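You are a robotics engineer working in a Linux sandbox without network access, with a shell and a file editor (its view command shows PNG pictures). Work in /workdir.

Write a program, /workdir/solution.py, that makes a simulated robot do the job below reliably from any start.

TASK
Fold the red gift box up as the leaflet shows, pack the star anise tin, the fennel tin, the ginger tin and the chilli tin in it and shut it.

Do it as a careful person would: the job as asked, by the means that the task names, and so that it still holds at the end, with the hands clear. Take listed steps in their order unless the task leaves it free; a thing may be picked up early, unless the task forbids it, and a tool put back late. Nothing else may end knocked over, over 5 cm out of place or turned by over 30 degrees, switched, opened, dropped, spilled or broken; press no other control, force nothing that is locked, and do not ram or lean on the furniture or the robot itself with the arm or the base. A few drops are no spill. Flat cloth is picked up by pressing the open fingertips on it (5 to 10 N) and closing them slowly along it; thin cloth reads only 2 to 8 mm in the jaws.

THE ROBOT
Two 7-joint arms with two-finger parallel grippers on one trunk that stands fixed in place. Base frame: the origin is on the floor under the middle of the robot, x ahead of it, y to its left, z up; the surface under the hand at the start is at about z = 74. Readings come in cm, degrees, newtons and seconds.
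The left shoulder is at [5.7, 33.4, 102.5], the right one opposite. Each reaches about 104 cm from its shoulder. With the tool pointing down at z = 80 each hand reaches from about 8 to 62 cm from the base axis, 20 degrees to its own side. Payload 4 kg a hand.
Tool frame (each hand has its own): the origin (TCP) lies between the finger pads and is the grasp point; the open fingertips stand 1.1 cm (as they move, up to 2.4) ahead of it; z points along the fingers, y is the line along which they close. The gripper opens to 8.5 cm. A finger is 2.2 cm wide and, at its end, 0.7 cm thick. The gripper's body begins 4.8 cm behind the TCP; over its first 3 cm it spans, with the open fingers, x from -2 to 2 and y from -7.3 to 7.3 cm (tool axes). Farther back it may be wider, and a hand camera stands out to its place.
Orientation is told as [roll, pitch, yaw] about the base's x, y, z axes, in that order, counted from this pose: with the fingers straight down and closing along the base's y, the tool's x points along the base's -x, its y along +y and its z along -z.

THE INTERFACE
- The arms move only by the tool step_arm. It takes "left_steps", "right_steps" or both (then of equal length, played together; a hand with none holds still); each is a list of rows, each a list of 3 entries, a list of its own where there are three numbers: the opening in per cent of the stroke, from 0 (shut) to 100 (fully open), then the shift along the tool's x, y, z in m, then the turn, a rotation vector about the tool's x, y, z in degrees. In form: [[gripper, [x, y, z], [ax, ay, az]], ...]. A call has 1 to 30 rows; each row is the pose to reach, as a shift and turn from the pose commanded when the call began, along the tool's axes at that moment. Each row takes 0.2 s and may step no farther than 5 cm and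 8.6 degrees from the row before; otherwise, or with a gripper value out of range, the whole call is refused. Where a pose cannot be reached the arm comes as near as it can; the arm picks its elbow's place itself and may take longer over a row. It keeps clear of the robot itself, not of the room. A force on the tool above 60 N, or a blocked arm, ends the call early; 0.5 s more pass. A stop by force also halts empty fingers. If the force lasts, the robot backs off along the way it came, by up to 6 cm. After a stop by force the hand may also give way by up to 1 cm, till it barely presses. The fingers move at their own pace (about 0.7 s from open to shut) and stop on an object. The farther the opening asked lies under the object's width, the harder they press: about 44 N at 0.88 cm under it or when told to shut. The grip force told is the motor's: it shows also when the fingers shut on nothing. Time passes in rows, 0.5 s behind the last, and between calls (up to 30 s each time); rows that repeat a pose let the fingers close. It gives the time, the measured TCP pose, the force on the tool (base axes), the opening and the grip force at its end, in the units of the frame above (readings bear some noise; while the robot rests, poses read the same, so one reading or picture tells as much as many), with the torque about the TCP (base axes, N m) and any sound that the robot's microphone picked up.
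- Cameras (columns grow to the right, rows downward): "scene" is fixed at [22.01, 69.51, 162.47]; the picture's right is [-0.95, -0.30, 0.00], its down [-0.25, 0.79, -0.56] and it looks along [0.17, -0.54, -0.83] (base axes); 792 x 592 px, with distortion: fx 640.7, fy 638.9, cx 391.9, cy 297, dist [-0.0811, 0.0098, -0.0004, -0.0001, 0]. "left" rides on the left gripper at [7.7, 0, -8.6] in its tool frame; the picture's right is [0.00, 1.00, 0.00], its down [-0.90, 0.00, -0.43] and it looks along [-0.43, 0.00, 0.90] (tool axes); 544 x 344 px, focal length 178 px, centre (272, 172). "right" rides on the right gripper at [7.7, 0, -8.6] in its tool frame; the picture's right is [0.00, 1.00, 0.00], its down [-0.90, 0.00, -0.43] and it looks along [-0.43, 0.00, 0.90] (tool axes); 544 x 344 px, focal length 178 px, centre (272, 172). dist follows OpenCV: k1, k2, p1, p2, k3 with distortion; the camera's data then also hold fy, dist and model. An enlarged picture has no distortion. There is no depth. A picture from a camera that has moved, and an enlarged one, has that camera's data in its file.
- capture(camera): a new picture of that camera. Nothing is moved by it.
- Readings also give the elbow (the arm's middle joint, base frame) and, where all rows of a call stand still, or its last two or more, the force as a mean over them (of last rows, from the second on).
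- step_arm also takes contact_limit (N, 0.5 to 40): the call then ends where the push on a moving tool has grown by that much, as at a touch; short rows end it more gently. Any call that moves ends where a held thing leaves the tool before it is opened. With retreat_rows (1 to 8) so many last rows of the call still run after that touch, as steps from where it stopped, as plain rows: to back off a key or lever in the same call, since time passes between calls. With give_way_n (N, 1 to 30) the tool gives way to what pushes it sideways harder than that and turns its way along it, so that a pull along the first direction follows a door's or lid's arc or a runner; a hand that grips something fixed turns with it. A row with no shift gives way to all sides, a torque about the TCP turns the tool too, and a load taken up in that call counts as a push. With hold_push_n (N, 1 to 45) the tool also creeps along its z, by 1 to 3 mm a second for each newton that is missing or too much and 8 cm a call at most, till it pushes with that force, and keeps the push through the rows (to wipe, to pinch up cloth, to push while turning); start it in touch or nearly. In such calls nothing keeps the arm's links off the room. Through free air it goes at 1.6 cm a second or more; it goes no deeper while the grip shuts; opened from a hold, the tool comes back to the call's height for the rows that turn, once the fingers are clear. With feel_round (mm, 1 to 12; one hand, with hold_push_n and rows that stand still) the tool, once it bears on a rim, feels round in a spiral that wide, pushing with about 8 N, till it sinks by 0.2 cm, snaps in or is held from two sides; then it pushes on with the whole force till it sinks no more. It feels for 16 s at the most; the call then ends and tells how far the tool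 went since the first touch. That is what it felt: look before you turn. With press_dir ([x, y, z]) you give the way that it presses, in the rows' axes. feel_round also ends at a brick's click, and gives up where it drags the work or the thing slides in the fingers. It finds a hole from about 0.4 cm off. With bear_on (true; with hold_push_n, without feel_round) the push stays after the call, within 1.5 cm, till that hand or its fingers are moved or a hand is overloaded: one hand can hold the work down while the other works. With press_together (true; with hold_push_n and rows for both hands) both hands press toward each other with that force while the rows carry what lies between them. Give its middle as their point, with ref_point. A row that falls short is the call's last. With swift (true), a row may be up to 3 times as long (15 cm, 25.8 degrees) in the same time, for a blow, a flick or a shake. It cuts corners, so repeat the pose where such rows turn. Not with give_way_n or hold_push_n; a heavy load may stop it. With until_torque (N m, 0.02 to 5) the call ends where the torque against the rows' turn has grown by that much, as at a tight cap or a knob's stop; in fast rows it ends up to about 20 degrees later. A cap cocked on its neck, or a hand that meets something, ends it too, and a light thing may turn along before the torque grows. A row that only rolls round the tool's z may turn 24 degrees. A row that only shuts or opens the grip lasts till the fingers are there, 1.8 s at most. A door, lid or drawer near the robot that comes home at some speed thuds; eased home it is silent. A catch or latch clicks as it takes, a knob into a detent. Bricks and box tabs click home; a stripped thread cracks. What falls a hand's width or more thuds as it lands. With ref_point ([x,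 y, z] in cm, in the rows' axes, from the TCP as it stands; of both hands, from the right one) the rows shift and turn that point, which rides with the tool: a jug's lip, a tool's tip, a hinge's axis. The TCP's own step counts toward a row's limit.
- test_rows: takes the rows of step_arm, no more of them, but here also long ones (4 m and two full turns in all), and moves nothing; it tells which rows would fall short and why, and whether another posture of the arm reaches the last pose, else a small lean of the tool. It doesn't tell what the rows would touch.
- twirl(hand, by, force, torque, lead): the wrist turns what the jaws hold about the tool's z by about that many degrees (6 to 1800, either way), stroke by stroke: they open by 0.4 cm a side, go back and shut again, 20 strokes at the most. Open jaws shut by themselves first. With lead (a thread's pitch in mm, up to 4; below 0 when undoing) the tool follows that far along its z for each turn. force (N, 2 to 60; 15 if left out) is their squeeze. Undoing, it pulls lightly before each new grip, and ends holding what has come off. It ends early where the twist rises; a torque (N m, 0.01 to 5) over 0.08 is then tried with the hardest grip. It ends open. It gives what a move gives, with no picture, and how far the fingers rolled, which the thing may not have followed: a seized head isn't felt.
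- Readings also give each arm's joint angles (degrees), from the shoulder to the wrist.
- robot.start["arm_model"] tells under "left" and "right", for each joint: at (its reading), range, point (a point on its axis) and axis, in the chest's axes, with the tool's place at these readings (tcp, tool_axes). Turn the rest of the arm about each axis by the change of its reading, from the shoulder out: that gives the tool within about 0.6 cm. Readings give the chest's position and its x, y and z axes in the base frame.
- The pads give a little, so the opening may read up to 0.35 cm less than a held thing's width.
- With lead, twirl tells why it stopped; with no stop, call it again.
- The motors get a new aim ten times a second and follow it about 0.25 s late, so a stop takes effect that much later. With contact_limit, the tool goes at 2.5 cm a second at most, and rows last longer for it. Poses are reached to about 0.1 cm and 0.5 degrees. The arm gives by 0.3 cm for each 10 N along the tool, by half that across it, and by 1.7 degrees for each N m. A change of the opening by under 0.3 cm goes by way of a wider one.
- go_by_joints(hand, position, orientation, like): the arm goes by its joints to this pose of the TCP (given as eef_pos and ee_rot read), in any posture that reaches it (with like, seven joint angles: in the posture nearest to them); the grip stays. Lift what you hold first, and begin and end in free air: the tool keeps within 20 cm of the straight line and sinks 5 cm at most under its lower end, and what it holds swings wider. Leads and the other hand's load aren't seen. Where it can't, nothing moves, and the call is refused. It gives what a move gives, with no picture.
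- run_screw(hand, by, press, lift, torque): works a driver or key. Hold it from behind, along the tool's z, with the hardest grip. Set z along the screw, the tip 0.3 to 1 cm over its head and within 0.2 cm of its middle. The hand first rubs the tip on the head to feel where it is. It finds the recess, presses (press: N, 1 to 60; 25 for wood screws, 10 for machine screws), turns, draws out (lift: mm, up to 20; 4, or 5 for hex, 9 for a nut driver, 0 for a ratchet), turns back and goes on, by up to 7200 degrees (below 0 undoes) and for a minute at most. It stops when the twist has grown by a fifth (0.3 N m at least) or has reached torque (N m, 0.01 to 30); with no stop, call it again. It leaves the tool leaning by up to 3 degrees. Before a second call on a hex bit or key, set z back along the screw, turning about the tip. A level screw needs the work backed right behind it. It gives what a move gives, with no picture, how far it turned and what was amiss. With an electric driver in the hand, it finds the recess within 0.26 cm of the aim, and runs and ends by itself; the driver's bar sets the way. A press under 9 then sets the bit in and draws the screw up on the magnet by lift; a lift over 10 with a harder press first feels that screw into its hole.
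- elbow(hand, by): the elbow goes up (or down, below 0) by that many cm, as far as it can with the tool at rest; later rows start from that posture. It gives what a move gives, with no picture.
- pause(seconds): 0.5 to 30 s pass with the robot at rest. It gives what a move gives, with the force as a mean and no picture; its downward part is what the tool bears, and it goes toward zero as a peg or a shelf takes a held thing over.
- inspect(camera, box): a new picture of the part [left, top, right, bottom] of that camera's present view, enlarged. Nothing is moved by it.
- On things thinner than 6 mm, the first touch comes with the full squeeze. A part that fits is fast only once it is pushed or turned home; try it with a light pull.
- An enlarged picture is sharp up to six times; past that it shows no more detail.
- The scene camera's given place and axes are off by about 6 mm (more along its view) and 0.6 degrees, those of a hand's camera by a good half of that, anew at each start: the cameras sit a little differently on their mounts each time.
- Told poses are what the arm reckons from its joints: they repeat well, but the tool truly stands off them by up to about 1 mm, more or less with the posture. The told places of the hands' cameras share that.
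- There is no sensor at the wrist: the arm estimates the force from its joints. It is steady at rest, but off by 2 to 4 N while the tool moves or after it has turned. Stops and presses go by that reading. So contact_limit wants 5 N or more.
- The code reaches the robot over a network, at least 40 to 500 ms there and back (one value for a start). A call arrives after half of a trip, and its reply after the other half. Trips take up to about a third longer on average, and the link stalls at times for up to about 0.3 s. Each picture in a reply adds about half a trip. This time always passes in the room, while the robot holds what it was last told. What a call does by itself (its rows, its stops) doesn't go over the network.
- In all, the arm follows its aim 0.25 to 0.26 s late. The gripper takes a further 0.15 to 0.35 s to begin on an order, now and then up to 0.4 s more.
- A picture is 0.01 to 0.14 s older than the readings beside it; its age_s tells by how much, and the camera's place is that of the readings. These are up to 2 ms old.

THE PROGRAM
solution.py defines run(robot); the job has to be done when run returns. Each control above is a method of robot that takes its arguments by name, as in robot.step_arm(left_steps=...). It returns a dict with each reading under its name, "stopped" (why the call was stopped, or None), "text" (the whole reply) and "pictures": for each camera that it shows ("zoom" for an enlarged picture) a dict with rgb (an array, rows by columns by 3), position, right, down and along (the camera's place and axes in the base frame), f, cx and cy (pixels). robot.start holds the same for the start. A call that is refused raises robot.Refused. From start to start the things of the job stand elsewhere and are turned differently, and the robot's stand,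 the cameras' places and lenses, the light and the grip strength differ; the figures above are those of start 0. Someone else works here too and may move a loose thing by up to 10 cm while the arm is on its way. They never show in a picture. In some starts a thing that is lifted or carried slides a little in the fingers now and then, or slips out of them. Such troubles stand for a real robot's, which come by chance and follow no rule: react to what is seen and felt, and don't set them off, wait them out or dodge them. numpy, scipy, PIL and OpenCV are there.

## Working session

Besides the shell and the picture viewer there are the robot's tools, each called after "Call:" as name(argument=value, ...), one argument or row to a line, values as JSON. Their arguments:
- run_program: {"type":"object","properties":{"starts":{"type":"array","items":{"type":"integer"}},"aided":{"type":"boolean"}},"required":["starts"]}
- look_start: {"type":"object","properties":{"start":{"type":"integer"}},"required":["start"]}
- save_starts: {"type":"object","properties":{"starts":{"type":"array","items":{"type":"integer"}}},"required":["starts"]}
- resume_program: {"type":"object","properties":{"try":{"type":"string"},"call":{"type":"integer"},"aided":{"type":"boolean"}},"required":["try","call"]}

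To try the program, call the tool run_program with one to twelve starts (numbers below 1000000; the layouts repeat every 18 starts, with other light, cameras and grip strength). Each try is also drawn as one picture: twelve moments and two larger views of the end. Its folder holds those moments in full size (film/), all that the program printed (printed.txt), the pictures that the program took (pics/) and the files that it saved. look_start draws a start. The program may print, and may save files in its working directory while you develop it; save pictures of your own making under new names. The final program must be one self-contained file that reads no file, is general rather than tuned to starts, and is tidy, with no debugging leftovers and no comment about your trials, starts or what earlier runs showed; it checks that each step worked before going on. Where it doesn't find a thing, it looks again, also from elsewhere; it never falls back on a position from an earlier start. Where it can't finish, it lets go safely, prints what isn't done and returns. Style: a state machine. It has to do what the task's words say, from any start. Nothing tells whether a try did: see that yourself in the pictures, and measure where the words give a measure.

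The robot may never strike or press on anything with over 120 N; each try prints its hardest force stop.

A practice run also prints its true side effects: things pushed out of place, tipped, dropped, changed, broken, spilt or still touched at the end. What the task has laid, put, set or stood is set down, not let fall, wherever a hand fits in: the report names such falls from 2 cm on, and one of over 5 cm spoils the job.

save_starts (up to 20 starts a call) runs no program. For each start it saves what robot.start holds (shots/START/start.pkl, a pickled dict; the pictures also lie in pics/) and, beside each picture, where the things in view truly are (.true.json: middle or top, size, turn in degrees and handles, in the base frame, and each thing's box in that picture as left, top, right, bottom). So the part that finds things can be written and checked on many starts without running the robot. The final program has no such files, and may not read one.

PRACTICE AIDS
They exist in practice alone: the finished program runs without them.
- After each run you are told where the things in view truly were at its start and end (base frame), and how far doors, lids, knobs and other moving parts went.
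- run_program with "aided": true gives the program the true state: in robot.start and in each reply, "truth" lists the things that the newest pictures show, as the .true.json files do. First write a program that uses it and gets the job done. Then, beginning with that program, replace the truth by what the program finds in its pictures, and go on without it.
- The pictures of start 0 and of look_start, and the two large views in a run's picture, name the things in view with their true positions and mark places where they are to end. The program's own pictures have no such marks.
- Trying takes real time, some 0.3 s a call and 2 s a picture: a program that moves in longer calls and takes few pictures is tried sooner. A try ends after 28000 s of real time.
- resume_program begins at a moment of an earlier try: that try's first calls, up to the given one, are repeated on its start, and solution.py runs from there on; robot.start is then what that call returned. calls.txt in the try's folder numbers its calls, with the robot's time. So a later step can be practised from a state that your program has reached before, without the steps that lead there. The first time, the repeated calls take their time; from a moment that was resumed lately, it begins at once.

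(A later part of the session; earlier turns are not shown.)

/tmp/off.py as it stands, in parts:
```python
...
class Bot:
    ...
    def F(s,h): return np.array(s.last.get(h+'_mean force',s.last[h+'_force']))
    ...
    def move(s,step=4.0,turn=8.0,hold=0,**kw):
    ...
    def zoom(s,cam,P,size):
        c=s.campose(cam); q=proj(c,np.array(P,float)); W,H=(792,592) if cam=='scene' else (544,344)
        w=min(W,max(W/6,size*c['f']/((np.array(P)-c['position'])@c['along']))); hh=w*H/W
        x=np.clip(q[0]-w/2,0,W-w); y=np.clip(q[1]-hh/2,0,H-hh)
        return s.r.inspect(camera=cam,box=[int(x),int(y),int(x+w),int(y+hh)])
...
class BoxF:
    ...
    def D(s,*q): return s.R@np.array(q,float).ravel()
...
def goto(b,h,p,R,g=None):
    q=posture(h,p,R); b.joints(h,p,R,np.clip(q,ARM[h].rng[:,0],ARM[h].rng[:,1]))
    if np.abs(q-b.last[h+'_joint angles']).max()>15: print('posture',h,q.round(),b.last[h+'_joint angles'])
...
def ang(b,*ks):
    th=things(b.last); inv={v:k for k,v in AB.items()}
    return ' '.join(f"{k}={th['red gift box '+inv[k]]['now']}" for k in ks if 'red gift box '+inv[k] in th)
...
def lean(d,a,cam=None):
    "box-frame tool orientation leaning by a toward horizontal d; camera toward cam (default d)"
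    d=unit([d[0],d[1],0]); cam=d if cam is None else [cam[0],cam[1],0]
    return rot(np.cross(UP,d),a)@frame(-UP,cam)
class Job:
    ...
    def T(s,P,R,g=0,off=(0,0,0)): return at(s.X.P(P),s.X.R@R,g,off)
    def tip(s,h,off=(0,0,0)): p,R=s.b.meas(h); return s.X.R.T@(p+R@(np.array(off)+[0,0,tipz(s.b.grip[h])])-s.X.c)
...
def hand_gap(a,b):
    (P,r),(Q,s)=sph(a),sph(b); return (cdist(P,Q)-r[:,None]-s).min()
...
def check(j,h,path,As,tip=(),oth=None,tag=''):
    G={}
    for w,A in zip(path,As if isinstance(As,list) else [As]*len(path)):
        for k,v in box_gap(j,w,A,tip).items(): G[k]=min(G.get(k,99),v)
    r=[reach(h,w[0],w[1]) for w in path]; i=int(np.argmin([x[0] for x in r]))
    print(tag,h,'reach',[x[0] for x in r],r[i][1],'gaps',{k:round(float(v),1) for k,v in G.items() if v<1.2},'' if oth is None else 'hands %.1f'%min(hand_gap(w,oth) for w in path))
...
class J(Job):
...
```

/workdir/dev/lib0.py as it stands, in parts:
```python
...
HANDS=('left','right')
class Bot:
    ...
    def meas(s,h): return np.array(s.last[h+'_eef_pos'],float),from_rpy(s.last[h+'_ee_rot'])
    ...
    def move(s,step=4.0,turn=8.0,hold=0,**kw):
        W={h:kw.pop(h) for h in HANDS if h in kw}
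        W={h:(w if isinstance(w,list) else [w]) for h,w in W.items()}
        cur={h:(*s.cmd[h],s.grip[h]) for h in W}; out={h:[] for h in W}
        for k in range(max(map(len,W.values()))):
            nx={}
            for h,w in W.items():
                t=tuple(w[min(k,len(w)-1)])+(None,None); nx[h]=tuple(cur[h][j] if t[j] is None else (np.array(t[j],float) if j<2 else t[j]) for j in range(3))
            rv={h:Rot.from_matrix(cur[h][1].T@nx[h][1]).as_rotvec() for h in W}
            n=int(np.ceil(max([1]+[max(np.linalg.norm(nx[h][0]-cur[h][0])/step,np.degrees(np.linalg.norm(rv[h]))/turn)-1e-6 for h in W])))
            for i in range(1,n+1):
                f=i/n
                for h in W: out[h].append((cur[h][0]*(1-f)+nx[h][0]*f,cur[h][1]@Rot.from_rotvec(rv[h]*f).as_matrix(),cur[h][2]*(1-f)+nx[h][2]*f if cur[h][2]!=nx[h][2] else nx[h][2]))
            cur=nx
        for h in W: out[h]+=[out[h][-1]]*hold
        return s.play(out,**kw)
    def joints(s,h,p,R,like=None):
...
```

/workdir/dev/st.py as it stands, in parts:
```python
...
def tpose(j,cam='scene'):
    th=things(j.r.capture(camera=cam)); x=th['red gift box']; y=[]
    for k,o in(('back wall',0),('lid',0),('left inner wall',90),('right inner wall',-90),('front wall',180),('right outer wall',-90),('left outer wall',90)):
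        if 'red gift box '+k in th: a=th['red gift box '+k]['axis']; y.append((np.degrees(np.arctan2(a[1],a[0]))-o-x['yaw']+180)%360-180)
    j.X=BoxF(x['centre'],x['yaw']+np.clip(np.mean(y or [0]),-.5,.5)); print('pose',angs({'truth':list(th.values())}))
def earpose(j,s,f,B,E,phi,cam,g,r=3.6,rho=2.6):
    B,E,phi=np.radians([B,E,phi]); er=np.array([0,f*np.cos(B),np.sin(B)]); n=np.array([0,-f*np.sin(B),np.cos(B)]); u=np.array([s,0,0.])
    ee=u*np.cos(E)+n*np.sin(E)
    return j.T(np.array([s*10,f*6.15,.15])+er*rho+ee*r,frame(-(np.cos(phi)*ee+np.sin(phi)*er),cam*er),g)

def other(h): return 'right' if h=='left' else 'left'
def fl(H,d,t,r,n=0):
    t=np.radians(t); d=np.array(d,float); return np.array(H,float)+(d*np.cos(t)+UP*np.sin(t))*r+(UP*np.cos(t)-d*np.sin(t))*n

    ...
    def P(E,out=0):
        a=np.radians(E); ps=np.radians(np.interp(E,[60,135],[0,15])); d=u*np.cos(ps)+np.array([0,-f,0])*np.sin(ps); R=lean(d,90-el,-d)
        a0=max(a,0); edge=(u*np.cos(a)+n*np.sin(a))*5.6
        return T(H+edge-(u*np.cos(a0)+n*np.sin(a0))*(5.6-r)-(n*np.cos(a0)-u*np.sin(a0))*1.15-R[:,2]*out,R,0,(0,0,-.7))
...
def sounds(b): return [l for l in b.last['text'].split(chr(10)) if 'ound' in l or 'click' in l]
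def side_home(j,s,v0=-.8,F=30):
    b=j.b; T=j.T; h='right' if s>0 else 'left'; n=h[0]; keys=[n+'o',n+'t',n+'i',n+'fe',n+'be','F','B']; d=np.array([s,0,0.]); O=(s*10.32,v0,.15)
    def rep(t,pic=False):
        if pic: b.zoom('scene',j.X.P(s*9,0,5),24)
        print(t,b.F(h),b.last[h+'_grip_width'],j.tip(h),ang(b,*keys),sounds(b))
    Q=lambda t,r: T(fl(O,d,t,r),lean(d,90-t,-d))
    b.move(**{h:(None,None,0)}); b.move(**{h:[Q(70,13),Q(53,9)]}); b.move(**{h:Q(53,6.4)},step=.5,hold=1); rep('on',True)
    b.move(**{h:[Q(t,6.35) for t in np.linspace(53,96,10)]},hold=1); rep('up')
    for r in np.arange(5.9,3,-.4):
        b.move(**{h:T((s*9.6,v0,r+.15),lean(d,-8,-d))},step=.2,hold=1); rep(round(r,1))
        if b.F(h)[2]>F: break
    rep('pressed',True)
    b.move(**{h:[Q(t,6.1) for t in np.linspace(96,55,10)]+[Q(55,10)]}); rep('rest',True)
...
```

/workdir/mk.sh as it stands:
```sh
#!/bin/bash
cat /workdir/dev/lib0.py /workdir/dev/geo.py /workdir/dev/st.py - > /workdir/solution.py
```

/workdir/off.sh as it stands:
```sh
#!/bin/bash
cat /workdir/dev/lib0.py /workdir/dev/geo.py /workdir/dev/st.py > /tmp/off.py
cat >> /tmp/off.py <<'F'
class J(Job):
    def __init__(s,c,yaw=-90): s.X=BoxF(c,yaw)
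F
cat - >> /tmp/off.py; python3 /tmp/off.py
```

Call:
resume_program(
  try="026_start2",
  call=144,
  aided=true,
)

```text
start 2: the program ran to its end; ended at 388 s after 26 calls; force stops 0; side effects: gift box left back ear is still touched; picture: runs/032_start2/film.png
truly, at the start (base frame, cm): red gift box middle [33.5, 16.3, 74.1], turned -82.0 degrees; star anise tin middle [32.7, -30.1, 76.0], turned -170.0 degrees; red gift box inside top [33.9, 16.3, 74.3], turned -82.0 degrees; fennel tin middle [38.6, -25.1, 76.0], turned -145.0 degrees; ginger tin middle [27.6, -24.2, 76.0], turned -120.0 degrees; chilli tin middle [33.6, -19.2, 76.0], turned -95.0 degrees; red gift box right lid wing middle [53.3, 7.5, 74.1], turned to 0.0 degrees (shut 90.0, open 0.0); red gift box right back ear middle [44.3, 5.0, 74.1], turned to 0.0 degrees (shut 90.0, open 0.0); red gift box lid middle [51.6, 18.9, 74.1], turned to -0.0 degrees (shut 90.0, open 0.0); red gift box tuck flap middle [60.2, 20.1, 74.1], turned to -0.0 degrees (shut 90.0, open 0.0); red gift box back wall middle [42.6, 17.6, 74.1], turned to -0.0 degrees (shut 90.0, open 0.0); leaflet middle [77.8, 21.2, 87.3], turned -85.0 degrees; red t-shirt middle [63.8, -33.2, 78.8], its own corners (two of the hem, then the upper outer ends) [[73.2, -32.4, 74.7], [62.8, -35.1, 74.6], [71.9, -20.3, 75.6], [70.7, -39.2, 74.5]], the middle of its top edge [52.8, -30.0, 74.9], 12% lying open; red gift box right outer wall middle [35.4, 3.0, 74.1], turned to 0.0 degrees (shut 90.0, open 0.0); red gift box right wall top middle [35.9, -0.3, 74.1], turned to 0.0 degrees (shut 90.0, open 0.0); spice tray middle [33.1, -24.6, 74.6], turned -140.0 degrees
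truly, at the end (base frame, cm): red gift box middle [44.2, 22.0, 74.2], turned -90.0 degrees; star anise tin middle [32.7, -30.1, 76.0], turned -170.0 degrees; red gift box inside top [44.6, 22.0, 74.4], turned -90.0 degrees; fennel tin middle [38.6, -25.1, 76.0], turned -145.0 degrees; ginger tin middle [27.6, -24.2, 76.0], turned -120.0 degrees; chilli tin middle [33.6, -19.2, 76.0], turned -95.0 degrees; red gift box left back ear middle [47.8, 32.8, 77.3], turned to 71.8 degrees (shut 90.0, open 0.0); red gift box left outer wall middle [44.1, 35.4, 74.2], turned to 0.2 degrees (shut 90.0, open 0.0); red gift box left front ear middle [40.4, 32.8, 77.3], turned to 72.5 degrees (shut 90.0, open 0.0); red gift box right inner wall middle [44.2, 10.8, 80.2], turned to 73.0 degrees (shut 90.0, open 0.0); red gift box right lid wing middle [50.8, 10.6, 86.5], turned to 0.2 degrees (shut 90.0, open 0.0); red gift box left wall top middle [44.1, 38.8, 74.2], turned to 0.0 degrees (shut 90.0, open 0.0); red gift box left lid wing middle [50.7, 33.5, 86.5], turned to 0.2 degrees (shut 90.0, open 0.0); red gift box right wall top middle [44.2, 7.8, 79.3], turned to 44.6 degrees (shut 90.0, open 0.0); red gift box left inner wall middle [44.1, 42.1, 74.2], turned to -0.0 degrees (shut 90.0, open 0.0); red gift box right front ear middle [40.6, 11.7, 77.3], turned to 83.4 degrees (shut 90.0, open 0.0)
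truly, parts that move: red gift box right lid wing turns from 90 (shut) to 0 (open) degrees: 0 at the start, 0 to 0.2 on the way, 0.2 at the end; red gift box right back ear turns from 90 (shut) to 0 (open) degrees: 0 at the start, 0 to 90 on the way, 89.3 at the end; red gift box lid turns from 90 (shut) to 0 (open) degrees: -0 at the start, -0 to -0 on the way, -0 at the end; red gift box tuck flap turns from 90 (shut) to 0 (open) degrees: -0 at the start, -0 to -0 on the way, -0 at the end; red gift box back wall turns from 90 (shut) to 0 (open) degrees: -0 at the start, -0 to -0 on the way, -0 at the end; red gift box right outer wall turns from 90 (shut) to 0 (open) degrees: 0 at the start, 0 to 90.4 on the way, 87.4 at the end; red gift box right wall top turns from 90 (shut) to 0 (open) degrees: 0 at the start, 0 to 89.6 on the way, 44.6 at the end; red gift box right inner wall turns from 90 (shut) to 0 (open) degrees: 121 at the start, 59.7 to 121 on the way, 73 at the end
on [-3.4 -5.5  9.4] 0.0 [14.39 -0.66  5.54] ro=47.5 rt=39.9 ri=75.4 rfe=80.2 rbe=85.5 []
up [-1.2  0.4  6.8] 0.0 [ 9.6  -0.82  6.8 ] ro=90.3 rt=39.5 ri=73.7 rfe=89.9 rbe=89.9 []
5.9 [-1.2 -0.1 11.9] 0.0 [ 9.52 -0.8   6.7 ] ro=90.4 rt=48.8 ri=73.7 rfe=90.0 rbe=90.0 []
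5.5 [-2.3 -1.1 16.1] 0.0 [ 9.42 -0.8   6.64] ro=90.4 rt=56.2 ri=73.7 rfe=90.0 rbe=90.0 []
5.1 [-2.5 -1.7 20.6] 0.0 [ 9.35 -0.81  6.5 ] ro=90.4 rt=68.2 ri=73.7 rfe=90.0 rbe=90.0 []
4.7 [-3.9 -1.8 25.4] 0.0 [ 9.32 -0.79  6.41] ro=90.4 rt=75.9 ri=73.7 rfe=89.9 rbe=90.0 []
4.3 [-4.6 -3.3 28.3] 0.0 [ 9.28 -0.79  6.28] ro=90.4 rt=87.2 ri=73.7 rfe=90.0 rbe=90.0 []
3.9 [-6.3 -5.4 34.4] 0.0 [ 9.26 -0.78  6.24] ro=90.4 rt=89.5 ri=72.6 rfe=90.0 rbe=90.0 []
pressed [-6.3 -5.4 34.4] 0.0 [ 9.26 -0.78  6.24] ro=90.4 rt=89.5 ri=72.6 rfe=90.0 rbe=90.0 []
rest [ 0.3 -0.3  2.3] 0.0 [16.01 -0.73  8.29] ro=47.4 rt=47.9 ri=59.7 rfe=82.6 []
up [-0.7 -2.   1.6] 5.72 [ 8.1  -0.8   6.24] ro=87.9 rt=45.9 ri=71.6 rfe=89.3 rbe=89.4 []
rolled [-0.53  0.97  2.37] 1.33 [ 9.92 -0.77  2.04] ro=89.7 rt=66.2 ri=108.9 rfe=89.5 rbe=89.6 []
shut [-0.26  0.47  1.64] 0.91 [10.06 -0.75  1.98] ro=90.1 rt=67.8 ri=112.2 rfe=89.7 rbe=89.6 []
drag [-6.2 -6.  26.5] 0.91 [10.02 -0.65  1.75] ro=90.3 rt=70.2 ri=109.9 rfe=89.9 rbe=89.9 []
free [0.7 0.3 3.3] 5.12 [10.   -0.81 11.39] rt=44.6 ri=73.0 rfe=83.4 []
```

```bash
cd /workdir; python3 - <<'E'
s=open('dev/st.py').read()
s=s[:s.index("def side_home")]+'''def side_home(j,s,v0=-.8,F=30,first=True):
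    b=j.b; T=j.T; h='right' if s>0 else 'left'; o=other(h); n=h[0]; keys=[n+'o',n+'t',n+'i',n+'fe',n+'be','F','B']; d=np.array([s,0,0.]); O=(s*10.32,v0,.15)
    def rep(t,pic=False):
        if pic: b.zoom('scene',j.X.P(s*9,0,5),24)
        print(t,b.F(h),j.tip(h),b.F(o),ang(b,*keys),sounds(b))
    Q=lambda t,r: T(fl(O,d,t,r),lean(d,90-t,d))
    b.move(**{h:(None,None,0)}); goto(b,h,*Q(60,13)); b.move(**{h:Q(53,9)}); b.move(**{h:Q(53,6.45)},step=.5,hold=1); rep('on',True)
    b.move(**{h:[Q(t,6.35) for t in np.linspace(53,94,10)]},hold=1); rep('up')
    for r in np.arange(5.1,3,-.4):
        b.move(**{h:T((s*9.8,v0,r+.15),lean(d,-5,d))},step=.2,hold=1); rep(round(r,1))
        if b.F(h)[2]>F: break
    if first:
        E=lambda B,g,out=0: earpose(j,-s,1,B,72,76,-1,g,3.6+out*.242,2.8+out*.97)
        b.move(**{o:(None,None,35)}); b.move(**{o:E(89,35,7)}); b.move(**{o:(None,None,0)})
    R=lean(-d,45,d); P=lambda u,w: T((s*u,-.3,w),R,0,(1.1,0,0))
    goto(b,o,*P(-3,11)); b.move(**{o:P(6,2.6)},step=2); rep('pre',True)
    for u in(8.8,9.3,9.7,10.1):
        b.move(**{o:P(u,2.6)},step=.3,hold=1); rep(u)
    b.zoom(o,j.X.P(s*9.5,0,2),16)
    b.move(**{o:[P(6,2.6),P(-3,11)]}); b.move(**{h:[Q(92,7),Q(80,14)]},step=1); rep('free',True)
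'''
open('dev/st.py','w').write(s)
E
./mk.sh <<'E'
def run(robot):
    j=Job(robot,(44.2,22.1),-90); b=j.b; b.grip['left']=0
    side_home(j,1); tpose(j)
E
```

```text
(no output)
```

Call:
resume_program(
  try="026_start2",
  call=144,
  aided=true,
)

```text
start 2: the program ran to its end; ended at 403 s after 25 calls; force stops 0; side effects: none; picture: runs/033_start2/film.png
truly, at the start (base frame, cm): red gift box middle [33.5, 16.3, 74.1], turned -82.0 degrees; star anise tin middle [32.7, -30.1, 76.0], turned -170.0 degrees; red gift box inside top [33.9, 16.3, 74.3], turned -82.0 degrees; fennel tin middle [38.6, -25.1, 76.0], turned -145.0 degrees; ginger tin middle [27.6, -24.2, 76.0], turned -120.0 degrees; chilli tin middle [33.6, -19.2, 76.0], turned -95.0 degrees; red gift box right lid wing middle [53.3, 7.5, 74.1], turned to 0.0 degrees (shut 90.0, open 0.0); red gift box right back ear middle [44.3, 5.0, 74.1], turned to 0.0 degrees (shut 90.0, open 0.0); red gift box lid middle [51.6, 18.9, 74.1], turned to -0.0 degrees (shut 90.0, open 0.0); red gift box tuck flap middle [60.2, 20.1, 74.1], turned to -0.0 degrees (shut 90.0, open 0.0); red gift box back wall middle [42.6, 17.6, 74.1], turned to -0.0 degrees (shut 90.0, open 0.0); leaflet middle [77.8, 21.2, 87.3], turned -85.0 degrees; red t-shirt middle [63.8, -33.2, 78.8], its own corners (two of the hem, then the upper outer ends) [[73.2, -32.4, 74.7], [62.8, -35.1, 74.6], [71.9, -20.3, 75.6], [70.7, -39.2, 74.5]], the middle of its top edge [52.8, -30.0, 74.9], 12% lying open; red gift box right outer wall middle [35.4, 3.0, 74.1], turned to 0.0 degrees (shut 90.0, open 0.0); red gift box right wall top middle [35.9, -0.3, 74.1], turned to 0.0 degrees (shut 90.0, open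 0.0); spice tray middle [33.1, -24.6, 74.6], turned -140.0 degrees
truly, at the end (base frame, cm): red gift box middle [44.2, 21.9, 74.1], turned -88.0 degrees; star anise tin middle [32.7, -30.1, 76.0], turned -170.0 degrees; red gift box inside top [44.6, 21.9, 74.3], turned -88.0 degrees; fennel tin middle [38.6, -25.1, 76.0], turned -145.0 degrees; ginger tin middle [27.6, -24.2, 76.0], turned -120.0 degrees; chilli tin middle [33.6, -19.2, 76.0], turned -95.0 degrees; red gift box right inner wall middle [44.6, 10.5, 80.5], turned to 62.1 degrees (shut 90.0, open 0.0); red gift box left front ear middle [40.1, 32.5, 77.3], turned to 72.5 degrees (shut 90.0, open 0.0); red gift box left back ear middle [48.5, 33.0, 77.7], turned to 68.4 degrees (shut 90.0, open 0.0); red gift box right wall top middle [44.7, 7.6, 79.2], turned to 47.8 degrees (shut 90.0, open 0.0); red gift box lid middle [54.2, 22.2, 85.6], turned to -0.5 degrees (shut 90.0, open 0.0); red gift box left lid wing middle [53.9, 33.6, 85.7], turned to 0.2 degrees (shut 90.0, open 0.0); red gift box front wall middle [37.9, 21.7, 77.2], turned to 85.9 degrees (shut 90.0, open 0.0); red gift box right lid wing middle [54.6, 10.7, 85.7], turned to 0.2 degrees (shut 90.0, open 0.0); red gift box back wall middle [51.3, 22.1, 77.1], turned to 71.6 degrees (shut 90.0, open 0.0); red gift box right front ear middle [40.9, 11.4, 77.3], turned to 83.4 degrees (shut 90.0, open 0.0)
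truly, parts that move: red gift box right lid wing turns from 90 (shut) to 0 (open) degrees: 0 at the start, 0 to 0.2 on the way, 0.2 at the end; red gift box right back ear turns from 90 (shut) to 0 (open) degrees: 0 at the start, 0 to 90 on the way, 89.4 at the end; red gift box lid turns from 90 (shut) to 0 (open) degrees: -0 at the start, -0.5 to -0 on the way, -0.5 at the end; red gift box tuck flap turns from 90 (shut) to 0 (open) degrees: -0 at the start, -0 to -0 on the way, -0 at the end; red gift box back wall turns from 90 (shut) to 0 (open) degrees: -0 at the start, -0 to 87.9 on the way, 71.6 at the end; red gift box right outer wall turns from 90 (shut) to 0 (open) degrees: 0 at the start, 0 to 90.4 on the way, 89 at the end; red gift box right wall top turns from 90 (shut) to 0 (open) degrees: 0 at the start, 0 to 97.5 on the way, 47.8 at the end; red gift box right inner wall turns from 90 (shut) to 0 (open) degrees: 121 at the start, 62.1 to 121 on the way, 62.1 at the end
on [-0.9 -4.7  6.6] [14.38 -0.72  5.55] [ 0.6  2.2 -1.5] ro=47.4 rt=38.2 ri=75.4 rfe=80.2 rbe=85.4 []
up [-0.4  0.3  7.4] [ 9.82 -0.82  6.83] [ 1.3  2.9 -1.2] ro=88.1 rt=39.7 ri=74.7 rfe=89.2 rbe=89.4 []
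5.1 [-2.8 -1.6 21.6] [ 9.32 -0.82  6.58] [ 1.6  2.4 -1.3] ro=90.3 rt=64.8 ri=74.7 rfe=89.8 rbe=89.8 []
4.7 [-4.7 -3.  25.5] [ 9.3  -0.83  6.5 ] [ 1.7  2.5 -1.3] ro=90.4 rt=70.9 ri=74.7 rfe=89.9 rbe=90.0 []
4.3 [-4.5 -2.4 30.1] [ 9.24 -0.8   6.37] [ 1.6  2.6 -1.4] ro=90.4 rt=82.9 ri=74.6 rfe=89.9 rbe=90.0 []
pre [-3.6  0.3 28.6] [ 9.25 -0.74  6.26] [1.  3.7 0.2] ro=89.6 rt=94.5 ri=66.7 rfe=89.5 rbe=89.5 F=85.3 B=85.3 []
8.8 [ -6.3 -15.3  33.4] [10.12 -0.63  6.24] [ 0.4 20.9  0.2] ro=89.4 rt=95.7 ri=65.4 rfe=89.5 rbe=89.5 F=85.5 B=85.5 []
9.3 [ -8.3 -19.5  34.8] [10.22 -0.58  6.24] [ 1.1 23.3 -0.7] ro=89.2 rt=96.4 ri=64.7 rfe=89.4 rbe=89.4 F=85.6 B=85.6 []
9.7 [ -8.1 -21.5  34.4] [10.32 -0.5   6.24] [ 0.8 25.6 -0.8] ro=89.1 rt=97.0 ri=64.0 rfe=89.4 rbe=89.4 F=85.7 B=85.7 []
10.1 [ -7.8 -24.6  34. ] [10.51 -0.47  6.21] [ 1.1 28.1  0.5] ro=89.0 rt=97.5 ri=63.4 rfe=89.4 rbe=89.4 F=85.9 B=85.9 []
free [1.8 0.5 1.3] [12.78 -0.79 13.91] [ 0.2  2.2 -0.6] rt=47.8 ri=62.1 rfe=83.4 F=85.9 B=71.6 []
pose F=86 B=72 L=-0 lfe=72 rfe=83 lbe=68 rt=48 ri=62 lw=0 rw=0 | [44.2, 21.9, 74.1] -88.0 0
```

```bash
cd /workdir; sed -n 145,156p runs/033_start2/calls.txt | tr '\n' ';'; python3 - <<'E'
s=open('dev/st.py').read()
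a=s.index("    for r in np.arange(5.1,3,-.4):"); b=s.index("    if first:\n        E=lambda")
s=s[:a]+"    D=lambda w: T((s*10.1,v0,w),lean(d,-5,d)); b.move(**{h:D(5.3)},step=.2,hold=1); rep('half')\n"+s[b:]
a=s.index("    for u in(8.8"); b=s.index("    b.zoom(o,j.X.P(s*9.5")
s=s[:a]+"""    for u in(8.8,9.3,9.7):
        b.move(**{o:P(u,2.6)},step=.3,hold=1); rep(u)
    for w in np.arange(4.8,3,-.4):
        b.move(**{h:D(w)},step=.2,hold=1); rep(round(w,1))
        if b.F(h)[2]>F: break
"""+s[b:]
s=s.replace("F=30,first=True","F=35,first=True")
open('dev/st.py','w').write(s)
E
./mk.sh <<'E'
def run(robot):
    j=Job(robot,(44.2,22.1),-90); b=j.b; b.grip['left']=0
    side_home(j,1); tpose(j)
E
```

```text
145 347.5 s step_arm;146 358.2 s go_by_joints;147 359.4 s step_arm;148 361.4 s step_arm;149 361.5 s capture;150 361.7 s inspect;151 364.6 s step_arm;152 366.9 s step_arm;153 368.1 s step_arm;154 369.3 s step_arm;155 370.7 s step_arm;156 371.9 s step_arm;
```

Call:
resume_program(
  try="026_start2",
  call=144,
  aided=true,
)

```text
start 2: the program ran to its end; ended at 402 s after 24 calls; force stops 0; side effects: none; picture: runs/034_start2/film.png
truly, at the start (base frame, cm): red gift box middle [33.5, 16.3, 74.1], turned -82.0 degrees; star anise tin middle [32.7, -30.1, 76.0], turned -170.0 degrees; red gift box inside top [33.9, 16.3, 74.3], turned -82.0 degrees; fennel tin middle [38.6, -25.1, 76.0], turned -145.0 degrees; ginger tin middle [27.6, -24.2, 76.0], turned -120.0 degrees; chilli tin middle [33.6, -19.2, 76.0], turned -95.0 degrees; red gift box right lid wing middle [53.3, 7.5, 74.1], turned to 0.0 degrees (shut 90.0, open 0.0); red gift box right back ear middle [44.3, 5.0, 74.1], turned to 0.0 degrees (shut 90.0, open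 0.0); red gift box lid middle [51.6, 18.9, 74.1], turned to -0.0 degrees (shut 90.0, open 0.0); red gift box tuck flap middle [60.2, 20.1, 74.1], turned to -0.0 degrees (shut 90.0, open 0.0); red gift box back wall middle [42.6, 17.6, 74.1], turned to -0.0 degrees (shut 90.0, open 0.0); leaflet middle [77.8, 21.2, 87.3], turned -85.0 degrees; red t-shirt middle [63.8, -33.2, 78.8], its own corners (two of the hem, then the upper outer ends) [[73.2, -32.4, 74.7], [62.8, -35.1, 74.6], [71.9, -20.3, 75.6], [70.7, -39.2, 74.5]], the middle of its top edge [52.8, -30.0, 74.9], 12% lying open; red gift box right outer wall middle [35.4, 3.0, 74.1], turned to 0.0 degrees (shut 90.0, open 0.0); red gift box right wall top middle [35.9, -0.3, 74.1], turned to 0.0 degrees (shut 90.0, open 0.0); spice tray middle [33.1, -24.6, 74.6], turned -140.0 degrees
truly, at the end (base frame, cm): red gift box middle [44.4, 21.9, 74.1], turned -88.0 degrees; star anise tin middle [32.7, -30.1, 76.0], turned -170.0 degrees; red gift box inside top [44.8, 21.9, 74.3], turned -88.0 degrees; fennel tin middle [38.6, -25.1, 76.0], turned -145.0 degrees; ginger tin middle [27.6, -24.2, 76.0], turned -120.0 degrees; chilli tin middle [33.6, -19.2, 76.0], turned -95.0 degrees; red gift box right inner wall middle [44.7, 10.5, 80.5], turned to 64.1 degrees (shut 90.0, open 0.0); red gift box left front ear middle [40.3, 32.6, 77.3], turned to 72.5 degrees (shut 90.0, open 0.0); red gift box left back ear middle [48.8, 33.0, 77.7], turned to 68.4 degrees (shut 90.0, open 0.0); red gift box right wall top middle [44.8, 7.7, 79.2], turned to 45.6 degrees (shut 90.0, open 0.0); red gift box lid middle [54.6, 22.2, 85.6], turned to -0.4 degrees (shut 90.0, open 0.0); red gift box left lid wing middle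 [54.3, 33.6, 85.7], turned to 0.2 degrees (shut 90.0, open 0.0); red gift box front wall middle [38.0, 21.7, 77.2], turned to 84.7 degrees (shut 90.0, open 0.0); red gift box right lid wing middle [54.9, 10.7, 85.7], turned to 0.2 degrees (shut 90.0, open 0.0); red gift box back wall middle [51.6, 22.1, 77.0], turned to 70.8 degrees (shut 90.0, open 0.0); red gift box right front ear middle [41.0, 11.5, 77.3], turned to 82.5 degrees (shut 90.0, open 0.0)
truly, parts that move: red gift box right lid wing turns from 90 (shut) to 0 (open) degrees: 0 at the start, 0 to 0.2 on the way, 0.2 at the end; red gift box right back ear turns from 90 (shut) to 0 (open) degrees: 0 at the start, 0 to 89.9 on the way, 89.4 at the end; red gift box lid turns from 90 (shut) to 0 (open) degrees: -0 at the start, -0.4 to -0 on the way, -0.4 at the end; red gift box tuck flap turns from 90 (shut) to 0 (open) degrees: -0 at the start, -0 to -0 on the way, -0 at the end; red gift box back wall turns from 90 (shut) to 0 (open) degrees: -0 at the start, -0 to 87.9 on the way, 70.8 at the end; red gift box right outer wall turns from 90 (shut) to 0 (open) degrees: 0 at the start, 0 to 90.4 on the way, 88.8 at the end; red gift box right wall top turns from 90 (shut) to 0 (open) degrees: 0 at the start, 0 to 91.7 on the way, 45.6 at the end; red gift box right inner wall turns from 90 (shut) to 0 (open) degrees: 121 at the start, 64.1 to 121 on the way, 64.1 at the end
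on [-0.1 -5.1  6.3] [14.36 -0.73  5.59] [ 0.2  1.9 -1.6] ro=48.3 rt=37.7 ri=75.4 rfe=80.5 rbe=85.5 []
up [0.  0.9 6. ] [ 9.78 -0.87  6.84] [ 1.1  2.5 -1.1] ro=89.1 rt=39.8 ri=74.2 rfe=89.4 rbe=89.5 []
half [-3.1 -0.6 19.7] [ 9.63 -0.85  6.47] [ 1.5  2.2 -1.1] ro=88.0 rt=76.8 ri=71.2 rfe=89.2 rbe=89.4 []
pre [-1.7  0.7 16. ] [ 9.64 -0.77  6.38] [0.1 2.  0. ] ro=88.4 rt=84.4 ri=67.2 rfe=89.3 rbe=89.3 F=83.7 B=83.7 []
8.8 [ -6.5 -12.8  20.9] [10.46 -0.68  6.37] [ 1.2 17.3  0.2] ro=88.5 rt=85.7 ri=67.0 rfe=89.3 rbe=89.3 F=83.9 B=83.9 []
9.3 [ -6.6 -15.7  21. ] [10.59 -0.64  6.34] [ 1.4 20.4 -0.2] ro=88.6 rt=86.8 ri=68.7 rfe=89.3 rbe=89.3 F=84.0 B=84.0 []
9.7 [ -5.8 -18.6  22.5] [10.75 -0.57  6.32] [ 1.4 22.5 -0.2] ro=88.7 rt=87.8 ri=70.1 rfe=89.3 rbe=89.3 F=84.1 B=84.1 []
4.8 [ -7.4 -19.5  29.5] [10.69 -0.52  6.29] [ 2.1 21.7 -1.2] ro=88.8 rt=90.1 ri=68.4 rfe=89.4 rbe=89.4 F=84.3 B=84.3 []
4.4 [ -8.  -20.4  35.5] [10.64 -0.48  6.28] [ 2.3 21.6  0.2] ro=88.8 rt=91.1 ri=67.2 rfe=89.4 rbe=89.4 F=84.5 B=84.5 []
free [0.3 1.1 4.1] [12.81 -0.77 13.92] [-0.3  3.1  0.2] rt=45.6 ri=64.1 rfe=82.5 F=84.7 B=70.8 []
pose F=85 B=71 L=-0 lfe=72 rfe=82 lbe=68 rt=46 ri=64 lw=0 rw=0 | [44.4, 21.9, 74.1] -88.0 0
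```

```bash
cd /workdir; ./off.sh <<'E'
j=J((44.2,22.1))
for s,h,o in((1,'right','left'),(-1,'left','right')):
  d=np.array([s,0,0.]); A=dict(F=86,B=84,lfe=90,lbe=90,rfe=90,rbe=90,ro=90,rt=70,ri=110,lo=90,lt=70,li=110)
  S=j.T((s*9.7,-.8,6.4),lean(d,-5,d))
  for ln,az,cam in ((45,0,d),(45,0,-d),(40,0,-d),(50,0,(0,-1)),(50,.15,(0,-1)),(55,.1,(0,-1)),(45,.1,(-s,-1)),(50,.1,(-s*.5,-1))):
    R=lean((-s,-az),ln,cam); check(j,o,[j.T((s*u,-.3,2.2),R) for u in(5,8.8)],A,(h[0]+'i',h[0]+'o',h[0]+'fe',h[0]+'be'),S,f'{ln} {az} {cam}')
E
```

```text
45 0 [1. 0. 0.] left reach [26, 24] [-28.  53. -32. 119. -50.  26. 144. -25.] gaps {'F': 1.2, 'L': 0.8} hands -1.7
45 0 [-1. -0. -0.] left reach [27, 26] [ -6.  48.   0. 119. -73.  48. -17.   0.] gaps {'F': 1.2, 'L': 0.8, 'lfe': -1.3, 'lbe': -1.1, 'lo': -1.1, 'lt': -1.2, 'li': -1.7} hands 1.4
40 0 [-1. -0. -0.] left reach [26, 25] [ -3.  45.   0. 120. -71.  43. -22.   0.] gaps {'L': 0.8, 'lfe': -0.3, 'lbe': -0.2, 'lo': -0.7, 'lt': -1.4, 'li': -1.4, 'ri': 1.1} hands 0.6
50 0 (0, -1) left reach [28, 26] [  -4.   52.    6.  119.  -76.   57. -101.    5.] gaps {'F': 1.2} hands 0.6
50 0.15 (0, -1) left reach [21, 19] [ -5.  51.   6. 126. -88.  55. -86.   5.] gaps {'F': 1.2} hands 0.5
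55 0.1 (0, -1) left reach [25, 23] [-12.  55.  -0. 122. -82.  55. -88.   0.] gaps {'F': 0.5, 'lt': 1.1, 'li': 1.1} hands 1.4
45 0.1 (-1, -1) left reach [22, 21] [ -6.  48.   0. 124. -81.  46. -51.   0.] gaps {'F': -1.8, 'lfe': 0.0, 'lo': 0.3, 'lt': -0.3, 'li': -0.3, 'ri': 1.1} hands 1.2
50 0.1 (-0.5, -1) left reach [23, 22] [ -9.  51.  -0. 123. -82.  51. -65.   0.] gaps {'F': -1.4, 'lfe': 1.1, 'lo': 1.1, 'lt': 1.1, 'li': 1.1} hands 1.1
45 0 [-1.  0.  0.] right reach [54, 61] [ 27.  60. -29.  90. -65.  11. 116.  25.] gaps {'F': 1.2, 'L': 0.8} hands -1.7
45 0 [ 1. -0. -0.] right reach [55, 62] [ 40.  56.  -6.  90. -88.  27. -52.   5.] gaps {'F': 1.2, 'L': 0.8, 'rfe': -1.3, 'rbe': -1.1, 'ro': -1.1, 'rt': -1.2, 'ri': -1.7} hands 1.4
40 0 [ 1. -0. -0.] right reach [59, 65] [ 46.  55.   0.  86. -76.  28. -69.   0.] gaps {'L': 0.8, 'li': 1.1, 'rfe': -0.3, 'rbe': -0.2, 'ro': -0.7, 'rt': -1.4, 'ri': -1.4} hands 0.6
50 0 (0, -1) right reach [51, 53] [  22.   63.  -34.   92.  -93.   11. -121.   30.] gaps {'F': 1.2} hands 0.6
50 0.15 (0, -1) right reach [47, 53] [  46.   56.   -0.   98. -122.   32. -111.    0.] gaps {'F': 1.2} hands 0.5
55 0.1 (0, -1) right reach [47, 52] [  43.   59.   -0.   98. -123.   40. -108.    0.] gaps {'F': 0.5, 'rt': 1.1, 'ri': 1.1} hands 1.4
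45 0.1 (1, -1) right reach [52, 58] [  50.   55.    6.   93. -104.   31.  -88.   -5.] gaps {'F': -1.8, 'li': 1.1, 'rfe': 0.0, 'ro': 0.3, 'rt': -0.3, 'ri': -0.3} hands 1.2
50 0.1 (0.5, -1) right reach [49, 55] [  48.   57.    6.   96. -115.   37.  -93.   -5.] gaps {'F': -1.4, 'rfe': 1.1, 'ro': 1.1, 'rt': 1.1, 'ri': 1.1} hands 1.1
```

```bash
cd /workdir; python3 - <<'E'
s=open('dev/st.py').read()
s=s.replace("R=lean(-d,45,d); P=lambda u,w: T((s*u,-.3,w),R,0,(1.1,0,0))","R=lean((-s,-.1),53,(0,-1)); P=lambda u,w: T((s*(u-.45),-.3,w-.4),R)")
open('dev/st.py','w').write(s)
s=open('dev/lib0.py').read()
s=s.replace("        for h in W: out[h]+=[out[h][-1]]*hold\n","        gp=min(hand_gap(*[out[h][i] if h in W else (*s.meas(h),s.grip[h]) for h in HANDS]) for i in range(len(out[next(iter(W))])))\n        if gp<.3: print('HANDS',round(gp,1))\n        for h in W: out[h]+=[out[h][-1]]*hold\n")
open('dev/lib0.py','w').write(s)
E
./mk.sh <<'E'
def run(robot):
    j=Job(robot,(44.2,22.1),-90); b=j.b; b.grip['left']=0
    side_home(j,1); tpose(j)
E
```

```text
(no output)
```

Call:
resume_program(
  try="026_start2",
  call=144,
  aided=true,
)

```text
start 2: the program ran to its end; ended at 390 s after 25 calls; force stops 0; side effects: none; picture: runs/035_start2/film.png
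truly, at the start (base frame, cm): red gift box middle [33.5, 16.3, 74.1], turned -82.0 degrees; star anise tin middle [32.7, -30.1, 76.0], turned -170.0 degrees; red gift box inside top [33.9, 16.3, 74.3], turned -82.0 degrees; fennel tin middle [38.6, -25.1, 76.0], turned -145.0 degrees; ginger tin middle [27.6, -24.2, 76.0], turned -120.0 degrees; chilli tin middle [33.6, -19.2, 76.0], turned -95.0 degrees; red gift box right lid wing middle [53.3, 7.5, 74.1], turned to 0.0 degrees (shut 90.0, open 0.0); red gift box right back ear middle [44.3, 5.0, 74.1], turned to 0.0 degrees (shut 90.0, open 0.0); red gift box lid middle [51.6, 18.9, 74.1], turned to -0.0 degrees (shut 90.0, open 0.0); red gift box tuck flap middle [60.2, 20.1, 74.1], turned to -0.0 degrees (shut 90.0, open 0.0); red gift box back wall middle [42.6, 17.6, 74.1], turned to -0.0 degrees (shut 90.0, open 0.0); leaflet middle [77.8, 21.2, 87.3], turned -85.0 degrees; red t-shirt middle [63.8, -33.2, 78.8], its own corners (two of the hem, then the upper outer ends) [[73.2, -32.4, 74.7], [62.8, -35.1, 74.6], [71.9, -20.3, 75.6], [70.7, -39.2, 74.5]], the middle of its top edge [52.8, -30.0, 74.9], 12% lying open; red gift box right outer wall middle [35.4, 3.0, 74.1], turned to 0.0 degrees (shut 90.0, open 0.0); red gift box right wall top middle [35.9, -0.3, 74.1], turned to 0.0 degrees (shut 90.0, open 0.0); spice tray middle [33.1, -24.6, 74.6], turned -140.0 degrees
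truly, at the end (base frame, cm): red gift box middle [44.4, 21.9, 74.1], turned -89.0 degrees; star anise tin middle [32.7, -30.1, 76.0], turned -170.0 degrees; red gift box inside top [44.8, 21.9, 74.3], turned -89.0 degrees; fennel tin middle [38.6, -25.1, 76.0], turned -145.0 degrees; ginger tin middle [27.6, -24.2, 76.0], turned -120.0 degrees; chilli tin middle [33.6, -19.2, 76.0], turned -95.0 degrees; red gift box right inner wall middle [44.7, 10.5, 80.6], turned to 67.6 degrees (shut 90.0, open 0.0); red gift box left front ear middle [40.4, 32.7, 77.3], turned to 72.5 degrees (shut 90.0, open 0.0); red gift box right wall top middle [44.7, 7.7, 79.2], turned to 41.7 degrees (shut 90.0, open 0.0); red gift box left back ear middle [49.0, 33.0, 77.8], turned to 68.4 degrees (shut 90.0, open 0.0); red gift box front wall middle [38.0, 21.8, 77.2], turned to 83.5 degrees (shut 90.0, open 0.0); red gift box lid middle [54.9, 22.1, 85.4], turned to -0.4 degrees (shut 90.0, open 0.0); red gift box left lid wing middle [54.7, 33.6, 85.5], turned to 0.2 degrees (shut 90.0, open 0.0); red gift box right lid wing middle [55.2, 10.7, 85.6], turned to 0.2 degrees (shut 90.0, open 0.0); red gift box back wall middle [51.7, 22.1, 77.0], turned to 69.2 degrees (shut 90.0, open 0.0); red gift box right front ear middle [40.9, 11.5, 77.4], turned to 81.5 degrees (shut 90.0, open 0.0)
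truly, parts that move: red gift box right lid wing turns from 90 (shut) to 0 (open) degrees: 0 at the start, 0 to 0.2 on the way, 0.2 at the end; red gift box right back ear turns from 90 (shut) to 0 (open) degrees: 0 at the start, 0 to 89.9 on the way, 89.4 at the end; red gift box lid turns from 90 (shut) to 0 (open) degrees: -0 at the start, -0.4 to -0 on the way, -0.4 at the end; red gift box tuck flap turns from 90 (shut) to 0 (open) degrees: -0 at the start, -0 to -0 on the way, -0 at the end; red gift box back wall turns from 90 (shut) to 0 (open) degrees: -0 at the start, -0 to 87.9 on the way, 69.2 at the end; red gift box right outer wall turns from 90 (shut) to 0 (open) degrees: 0 at the start, 0 to 90.4 on the way, 89 at the end; red gift box right wall top turns from 90 (shut) to 0 (open) degrees: 0 at the start, 0 to 79.6 on the way, 41.7 at the end; red gift box right inner wall turns from 90 (shut) to 0 (open) degrees: 121 at the start, 66.9 to 121 on the way, 67.6 at the end
on [-1.  -4.3  6.4] [14.41 -0.75  5.54] [ 0.7  2.5 -1.3] ro=47.7 rt=37.7 ri=75.4 rfe=80.3 rbe=85.5 []
up [-1.7  0.4  8.2] [ 9.81 -0.85  6.84] [ 1.3  2.9 -1.3] ro=88.7 rt=39.6 ri=74.6 rfe=89.3 rbe=89.5 []
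half [-3.7 -0.8 20.9] [ 9.72 -0.83  6.54] [ 1.6  2.5 -1.3] ro=87.5 rt=70.1 ri=72.6 rfe=89.1 rbe=89.4 []
pre [-3.   2.9 19.4] [ 9.64 -0.81  6.47] [-0.2  0.6 -3. ] ro=88.0 rt=77.6 ri=66.9 rfe=89.2 rbe=89.2 F=82.9 B=82.7 []
8.8 [-2.5  2.3 18.6] [ 9.67 -0.79  6.47] [-0.8  1.5 -4. ] ro=88.7 rt=78.0 ri=85.2 rfe=89.3 rbe=89.3 F=83.1 B=83.0 []
9.3 [-1.8  0.7 18.3] [ 9.69 -0.78  6.47] [ 0.   2.4 -4.6] ro=89.0 rt=78.5 ri=90.7 rfe=89.4 rbe=89.4 F=83.2 B=83.2 []
9.7 [-1.6 -0.9 19. ] [ 9.8  -0.75  6.45] [-0.2  7.2 -3. ] ro=89.0 rt=78.5 ri=90.8 rfe=89.4 rbe=89.4 F=83.3 B=83.3 []
4.8 [-3.4  0.2 25.7] [ 9.72 -0.74  6.44] [-0.2  7.3 -3.2] ro=89.0 rt=78.5 ri=90.8 rfe=89.4 rbe=89.4 F=83.4 B=83.4 []
4.4 [-5.  -0.2 31.8] [ 9.59 -0.73  6.42] [-0.2  7.5 -3.7] ro=89.0 rt=78.5 ri=90.8 rfe=89.4 rbe=89.4 F=83.4 B=83.4 []
4.0 [-5.4 -1.9 37.6] [ 9.59 -0.73  6.41] [-0.1  7.3 -3.8] ro=89.0 rt=78.6 ri=90.7 rfe=89.4 rbe=89.4 F=83.4 B=83.4 []
free [ 0.9  2.6 -0.5] [12.82 -0.81 13.85] [ 0.4 -1.1 -3.8] rt=41.7 ri=67.6 rfe=81.5 F=83.5 B=69.2 []
pose F=84 B=69 L=-0 lfe=72 rfe=82 lbe=68 rt=42 ri=68 lw=0 rw=0 | [44.4, 21.9, 74.1] -89.0 0
```

```bash
cd /workdir; sed -i 's/b.move(\*\*{h:D(5.3)},step=.2,hold=1)/b.move(**{h:D(6.1)},step=.2,hold=1)/; s/for u in(8.8,9.3,9.7):/for u in(8.8,9.4,9.9):/; s/for w in np.arange(4.8,3,-.4):/for w in np.arange(5.4,3,-.5):/' dev/st.py; ./mk.sh <<'E'
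def run(robot):
    j=Job(robot,(44.2,22.1),-90); b=j.b; b.grip['left']=0
    side_home(j,1); tpose(j)
E
```

```text
(no output)
```

Call:
resume_program(
  try="026_start2",
  call=144,
  aided=true,
)

```text
start 2: the program ran to its end; ended at 393 s after 27 calls; force stops 0; side effects: none; picture: runs/036_start2/film.png
truly, at the start (base frame, cm): red gift box middle [33.5, 16.3, 74.1], turned -82.0 degrees; star anise tin middle [32.7, -30.1, 76.0], turned -170.0 degrees; red gift box inside top [33.9, 16.3, 74.3], turned -82.0 degrees; fennel tin middle [38.6, -25.1, 76.0], turned -145.0 degrees; ginger tin middle [27.6, -24.2, 76.0], turned -120.0 degrees; chilli tin middle [33.6, -19.2, 76.0], turned -95.0 degrees; red gift box right lid wing middle [53.3, 7.5, 74.1], turned to 0.0 degrees (shut 90.0, open 0.0); red gift box right back ear middle [44.3, 5.0, 74.1], turned to 0.0 degrees (shut 90.0, open 0.0); red gift box lid middle [51.6, 18.9, 74.1], turned to -0.0 degrees (shut 90.0, open 0.0); red gift box tuck flap middle [60.2, 20.1, 74.1], turned to -0.0 degrees (shut 90.0, open 0.0); red gift box back wall middle [42.6, 17.6, 74.1], turned to -0.0 degrees (shut 90.0, open 0.0); leaflet middle [77.8, 21.2, 87.3], turned -85.0 degrees; red t-shirt middle [63.8, -33.2, 78.8], its own corners (two of the hem, then the upper outer ends) [[73.2, -32.4, 74.7], [62.8, -35.1, 74.6], [71.9, -20.3, 75.6], [70.7, -39.2, 74.5]], the middle of its top edge [52.8, -30.0, 74.9], 12% lying open; red gift box right outer wall middle [35.4, 3.0, 74.1], turned to 0.0 degrees (shut 90.0, open 0.0); red gift box right wall top middle [35.9, -0.3, 74.1], turned to 0.0 degrees (shut 90.0, open 0.0); spice tray middle [33.1, -24.6, 74.6], turned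 -140.0 degrees
truly, at the end (base frame, cm): red gift box middle [44.3, 17.0, 74.1], turned -87.0 degrees; star anise tin middle [32.7, -30.1, 76.0], turned -170.0 degrees; red gift box inside top [44.7, 17.0, 74.3], turned -87.0 degrees; fennel tin middle [38.6, -25.1, 76.0], turned -145.0 degrees; ginger tin middle [27.6, -24.2, 76.0], turned -120.0 degrees; chilli tin middle [33.6, -19.2, 76.0], turned -95.0 degrees; red gift box left front ear middle [39.7, 27.9, 77.4], turned to 64.3 degrees (shut 90.0, open 0.0); red gift box left back ear middle [48.7, 28.2, 77.9], turned to 68.1 degrees (shut 90.0, open 0.0); red gift box right inner wall middle [45.0, 5.5, 80.8], turned to 75.3 degrees (shut 90.0, open 0.0); red gift box left lid wing middle [54.8, 29.0, 85.3], turned to 0.2 degrees (shut 90.0, open 0.0); red gift box left outer wall middle [43.6, 30.3, 74.2], turned to 0.0 degrees (shut 90.0, open 0.0); red gift box right wall top middle [45.1, 2.8, 79.3], turned to 28.8 degrees (shut 90.0, open 0.0); red gift box right front ear middle [41.1, 6.4, 77.4], turned to 81.2 degrees (shut 90.0, open 0.0); red gift box left wall top middle [43.4, 33.7, 74.2], turned to 0.0 degrees (shut 90.0, open 0.0); red gift box right lid wing middle [56.1, 6.1, 85.3], turned to 0.2 degrees (shut 90.0, open 0.0); red gift box right back ear middle [49.9, 6.4, 77.9], turned to 70.7 degrees (shut 90.0, open 0.0)
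truly, parts that move: red gift box right lid wing turns from 90 (shut) to 0 (open) degrees: 0 at the start, 0 to 0.2 on the way, 0.2 at the end; red gift box right back ear turns from 90 (shut) to 0 (open) degrees: 0 at the start, 0 to 96.1 on the way, 70.7 at the end; red gift box lid turns from 90 (shut) to 0 (open) degrees: -0 at the start, -0.5 to -0 on the way, -0.5 at the end; red gift box tuck flap turns from 90 (shut) to 0 (open) degrees: -0 at the start, -0 to -0 on the way, -0 at the end; red gift box back wall turns from 90 (shut) to 0 (open) degrees: -0 at the start, -0 to 87.9 on the way, 81.4 at the end; red gift box right outer wall turns from 90 (shut) to 0 (open) degrees: 0 at the start, 0 to 90.4 on the way, 86.8 at the end; red gift box right wall top turns from 90 (shut) to 0 (open) degrees: 0 at the start, 0 to 58.5 on the way, 28.8 at the end; red gift box right inner wall turns from 90 (shut) to 0 (open) degrees: 121 at the start, 74.7 to 121 on the way, 75.3 at the end
on [-0.4 -4.4  6.4] [14.39 -0.72  5.56] [ 0.5  1.9 -1.6] ro=47.7 rt=37.8 ri=75.3 rfe=80.3 rbe=85.5 []
up [-0.2  0.6  7.1] [ 9.84 -0.84  6.84] [ 1.2  2.4 -1.5] ro=88.2 rt=39.4 ri=74.7 rfe=89.2 rbe=89.4 []
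half [-2.1 -1.6 11.4] [ 9.93 -0.85  6.78] [ 1.5  2.1 -1.4] ro=87.2 rt=45.2 ri=74.7 rfe=89.0 rbe=89.3 []
pre [-2.2  0.5 11.8] [ 9.89 -0.83  6.81] [ 0.   1.5 -4.1] ro=88.2 rt=38.4 ri=94.0 rfe=89.2 rbe=89.0 F=82.6 B=76.7 []
8.8 [-0.4  1.9  0.5] [10.15 -0.81  6.1 ] [-0.5  0.8 -3.4] ro=87.9 rt=34.3 ri=95.2 rfe=89.2 rbe=88.9 F=82.6 B=76.8 []
9.4 [-0.7  1.9  1.6] [10.13 -0.79  6.15] [-1.1  0.7 -3.4] ro=78.5 rt=27.9 ri=82.9 rfe=87.3 rbe=86.1 F=82.6 B=76.6 []
9.9 [-0.2  2.   1.8] [10.14 -0.79  6.15] [-0.4  0.9 -3.3] ro=78.4 rt=27.9 ri=82.9 rfe=87.3 rbe=86.1 F=82.6 B=76.6 []
5.4 [-2.6  2.9  9.1] [ 9.92 -0.83  5.93] [-0.3  0.7 -3. ] ro=81.0 rt=22.7 ri=89.3 rfe=87.8 rbe=89.4 F=82.6 B=76.9 []
4.9 [-2.7  3.6 11.4] [ 9.74 -0.81  5.71] [-0.3  0.8 -3. ] ro=83.6 rt=19.2 ri=94.1 rfe=88.3 rbe=92.6 F=82.6 B=77.6 []
4.4 [-1.6  5.3 15.2] [ 9.57 -0.83  5.43] [-0.3  0.7 -3.1] ro=86.3 rt=15.7 ri=99.5 rfe=88.8 rbe=95.5 F=82.6 B=78.5 []
HANDS -0.1
3.9 [-2.2  3.8 16.3] [ 9.51 -0.83  5.09] [-0.2  0.4 -5.8] ro=88.0 rt=13.8 ri=104.7 rfe=89.2 rbe=96.1 F=82.6 B=79.4 []
HANDS -0.4
3.4 [-1.  -0.7  9.6] [10.17 -0.73  3.89] [  0.5   2.4 -11. ] ro=86.5 rt=30.6 ri=102.3 rfe=88.9 rbe=88.8 F=82.6 B=81.2 []
free [0.9 0.7 1.4] [12.8  -0.78 13.88] [ 0.  -0.3 -3.9] rt=28.8 ri=75.3 rfe=81.2 rbe=70.7 []
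pose lfe=64 rfe=81 lbe=68 rbe=71 lo=0 lt=0 rt=29 ri=75 lw=0 rw=0 | [44.3, 17.0, 74.1] -87.0 0
```

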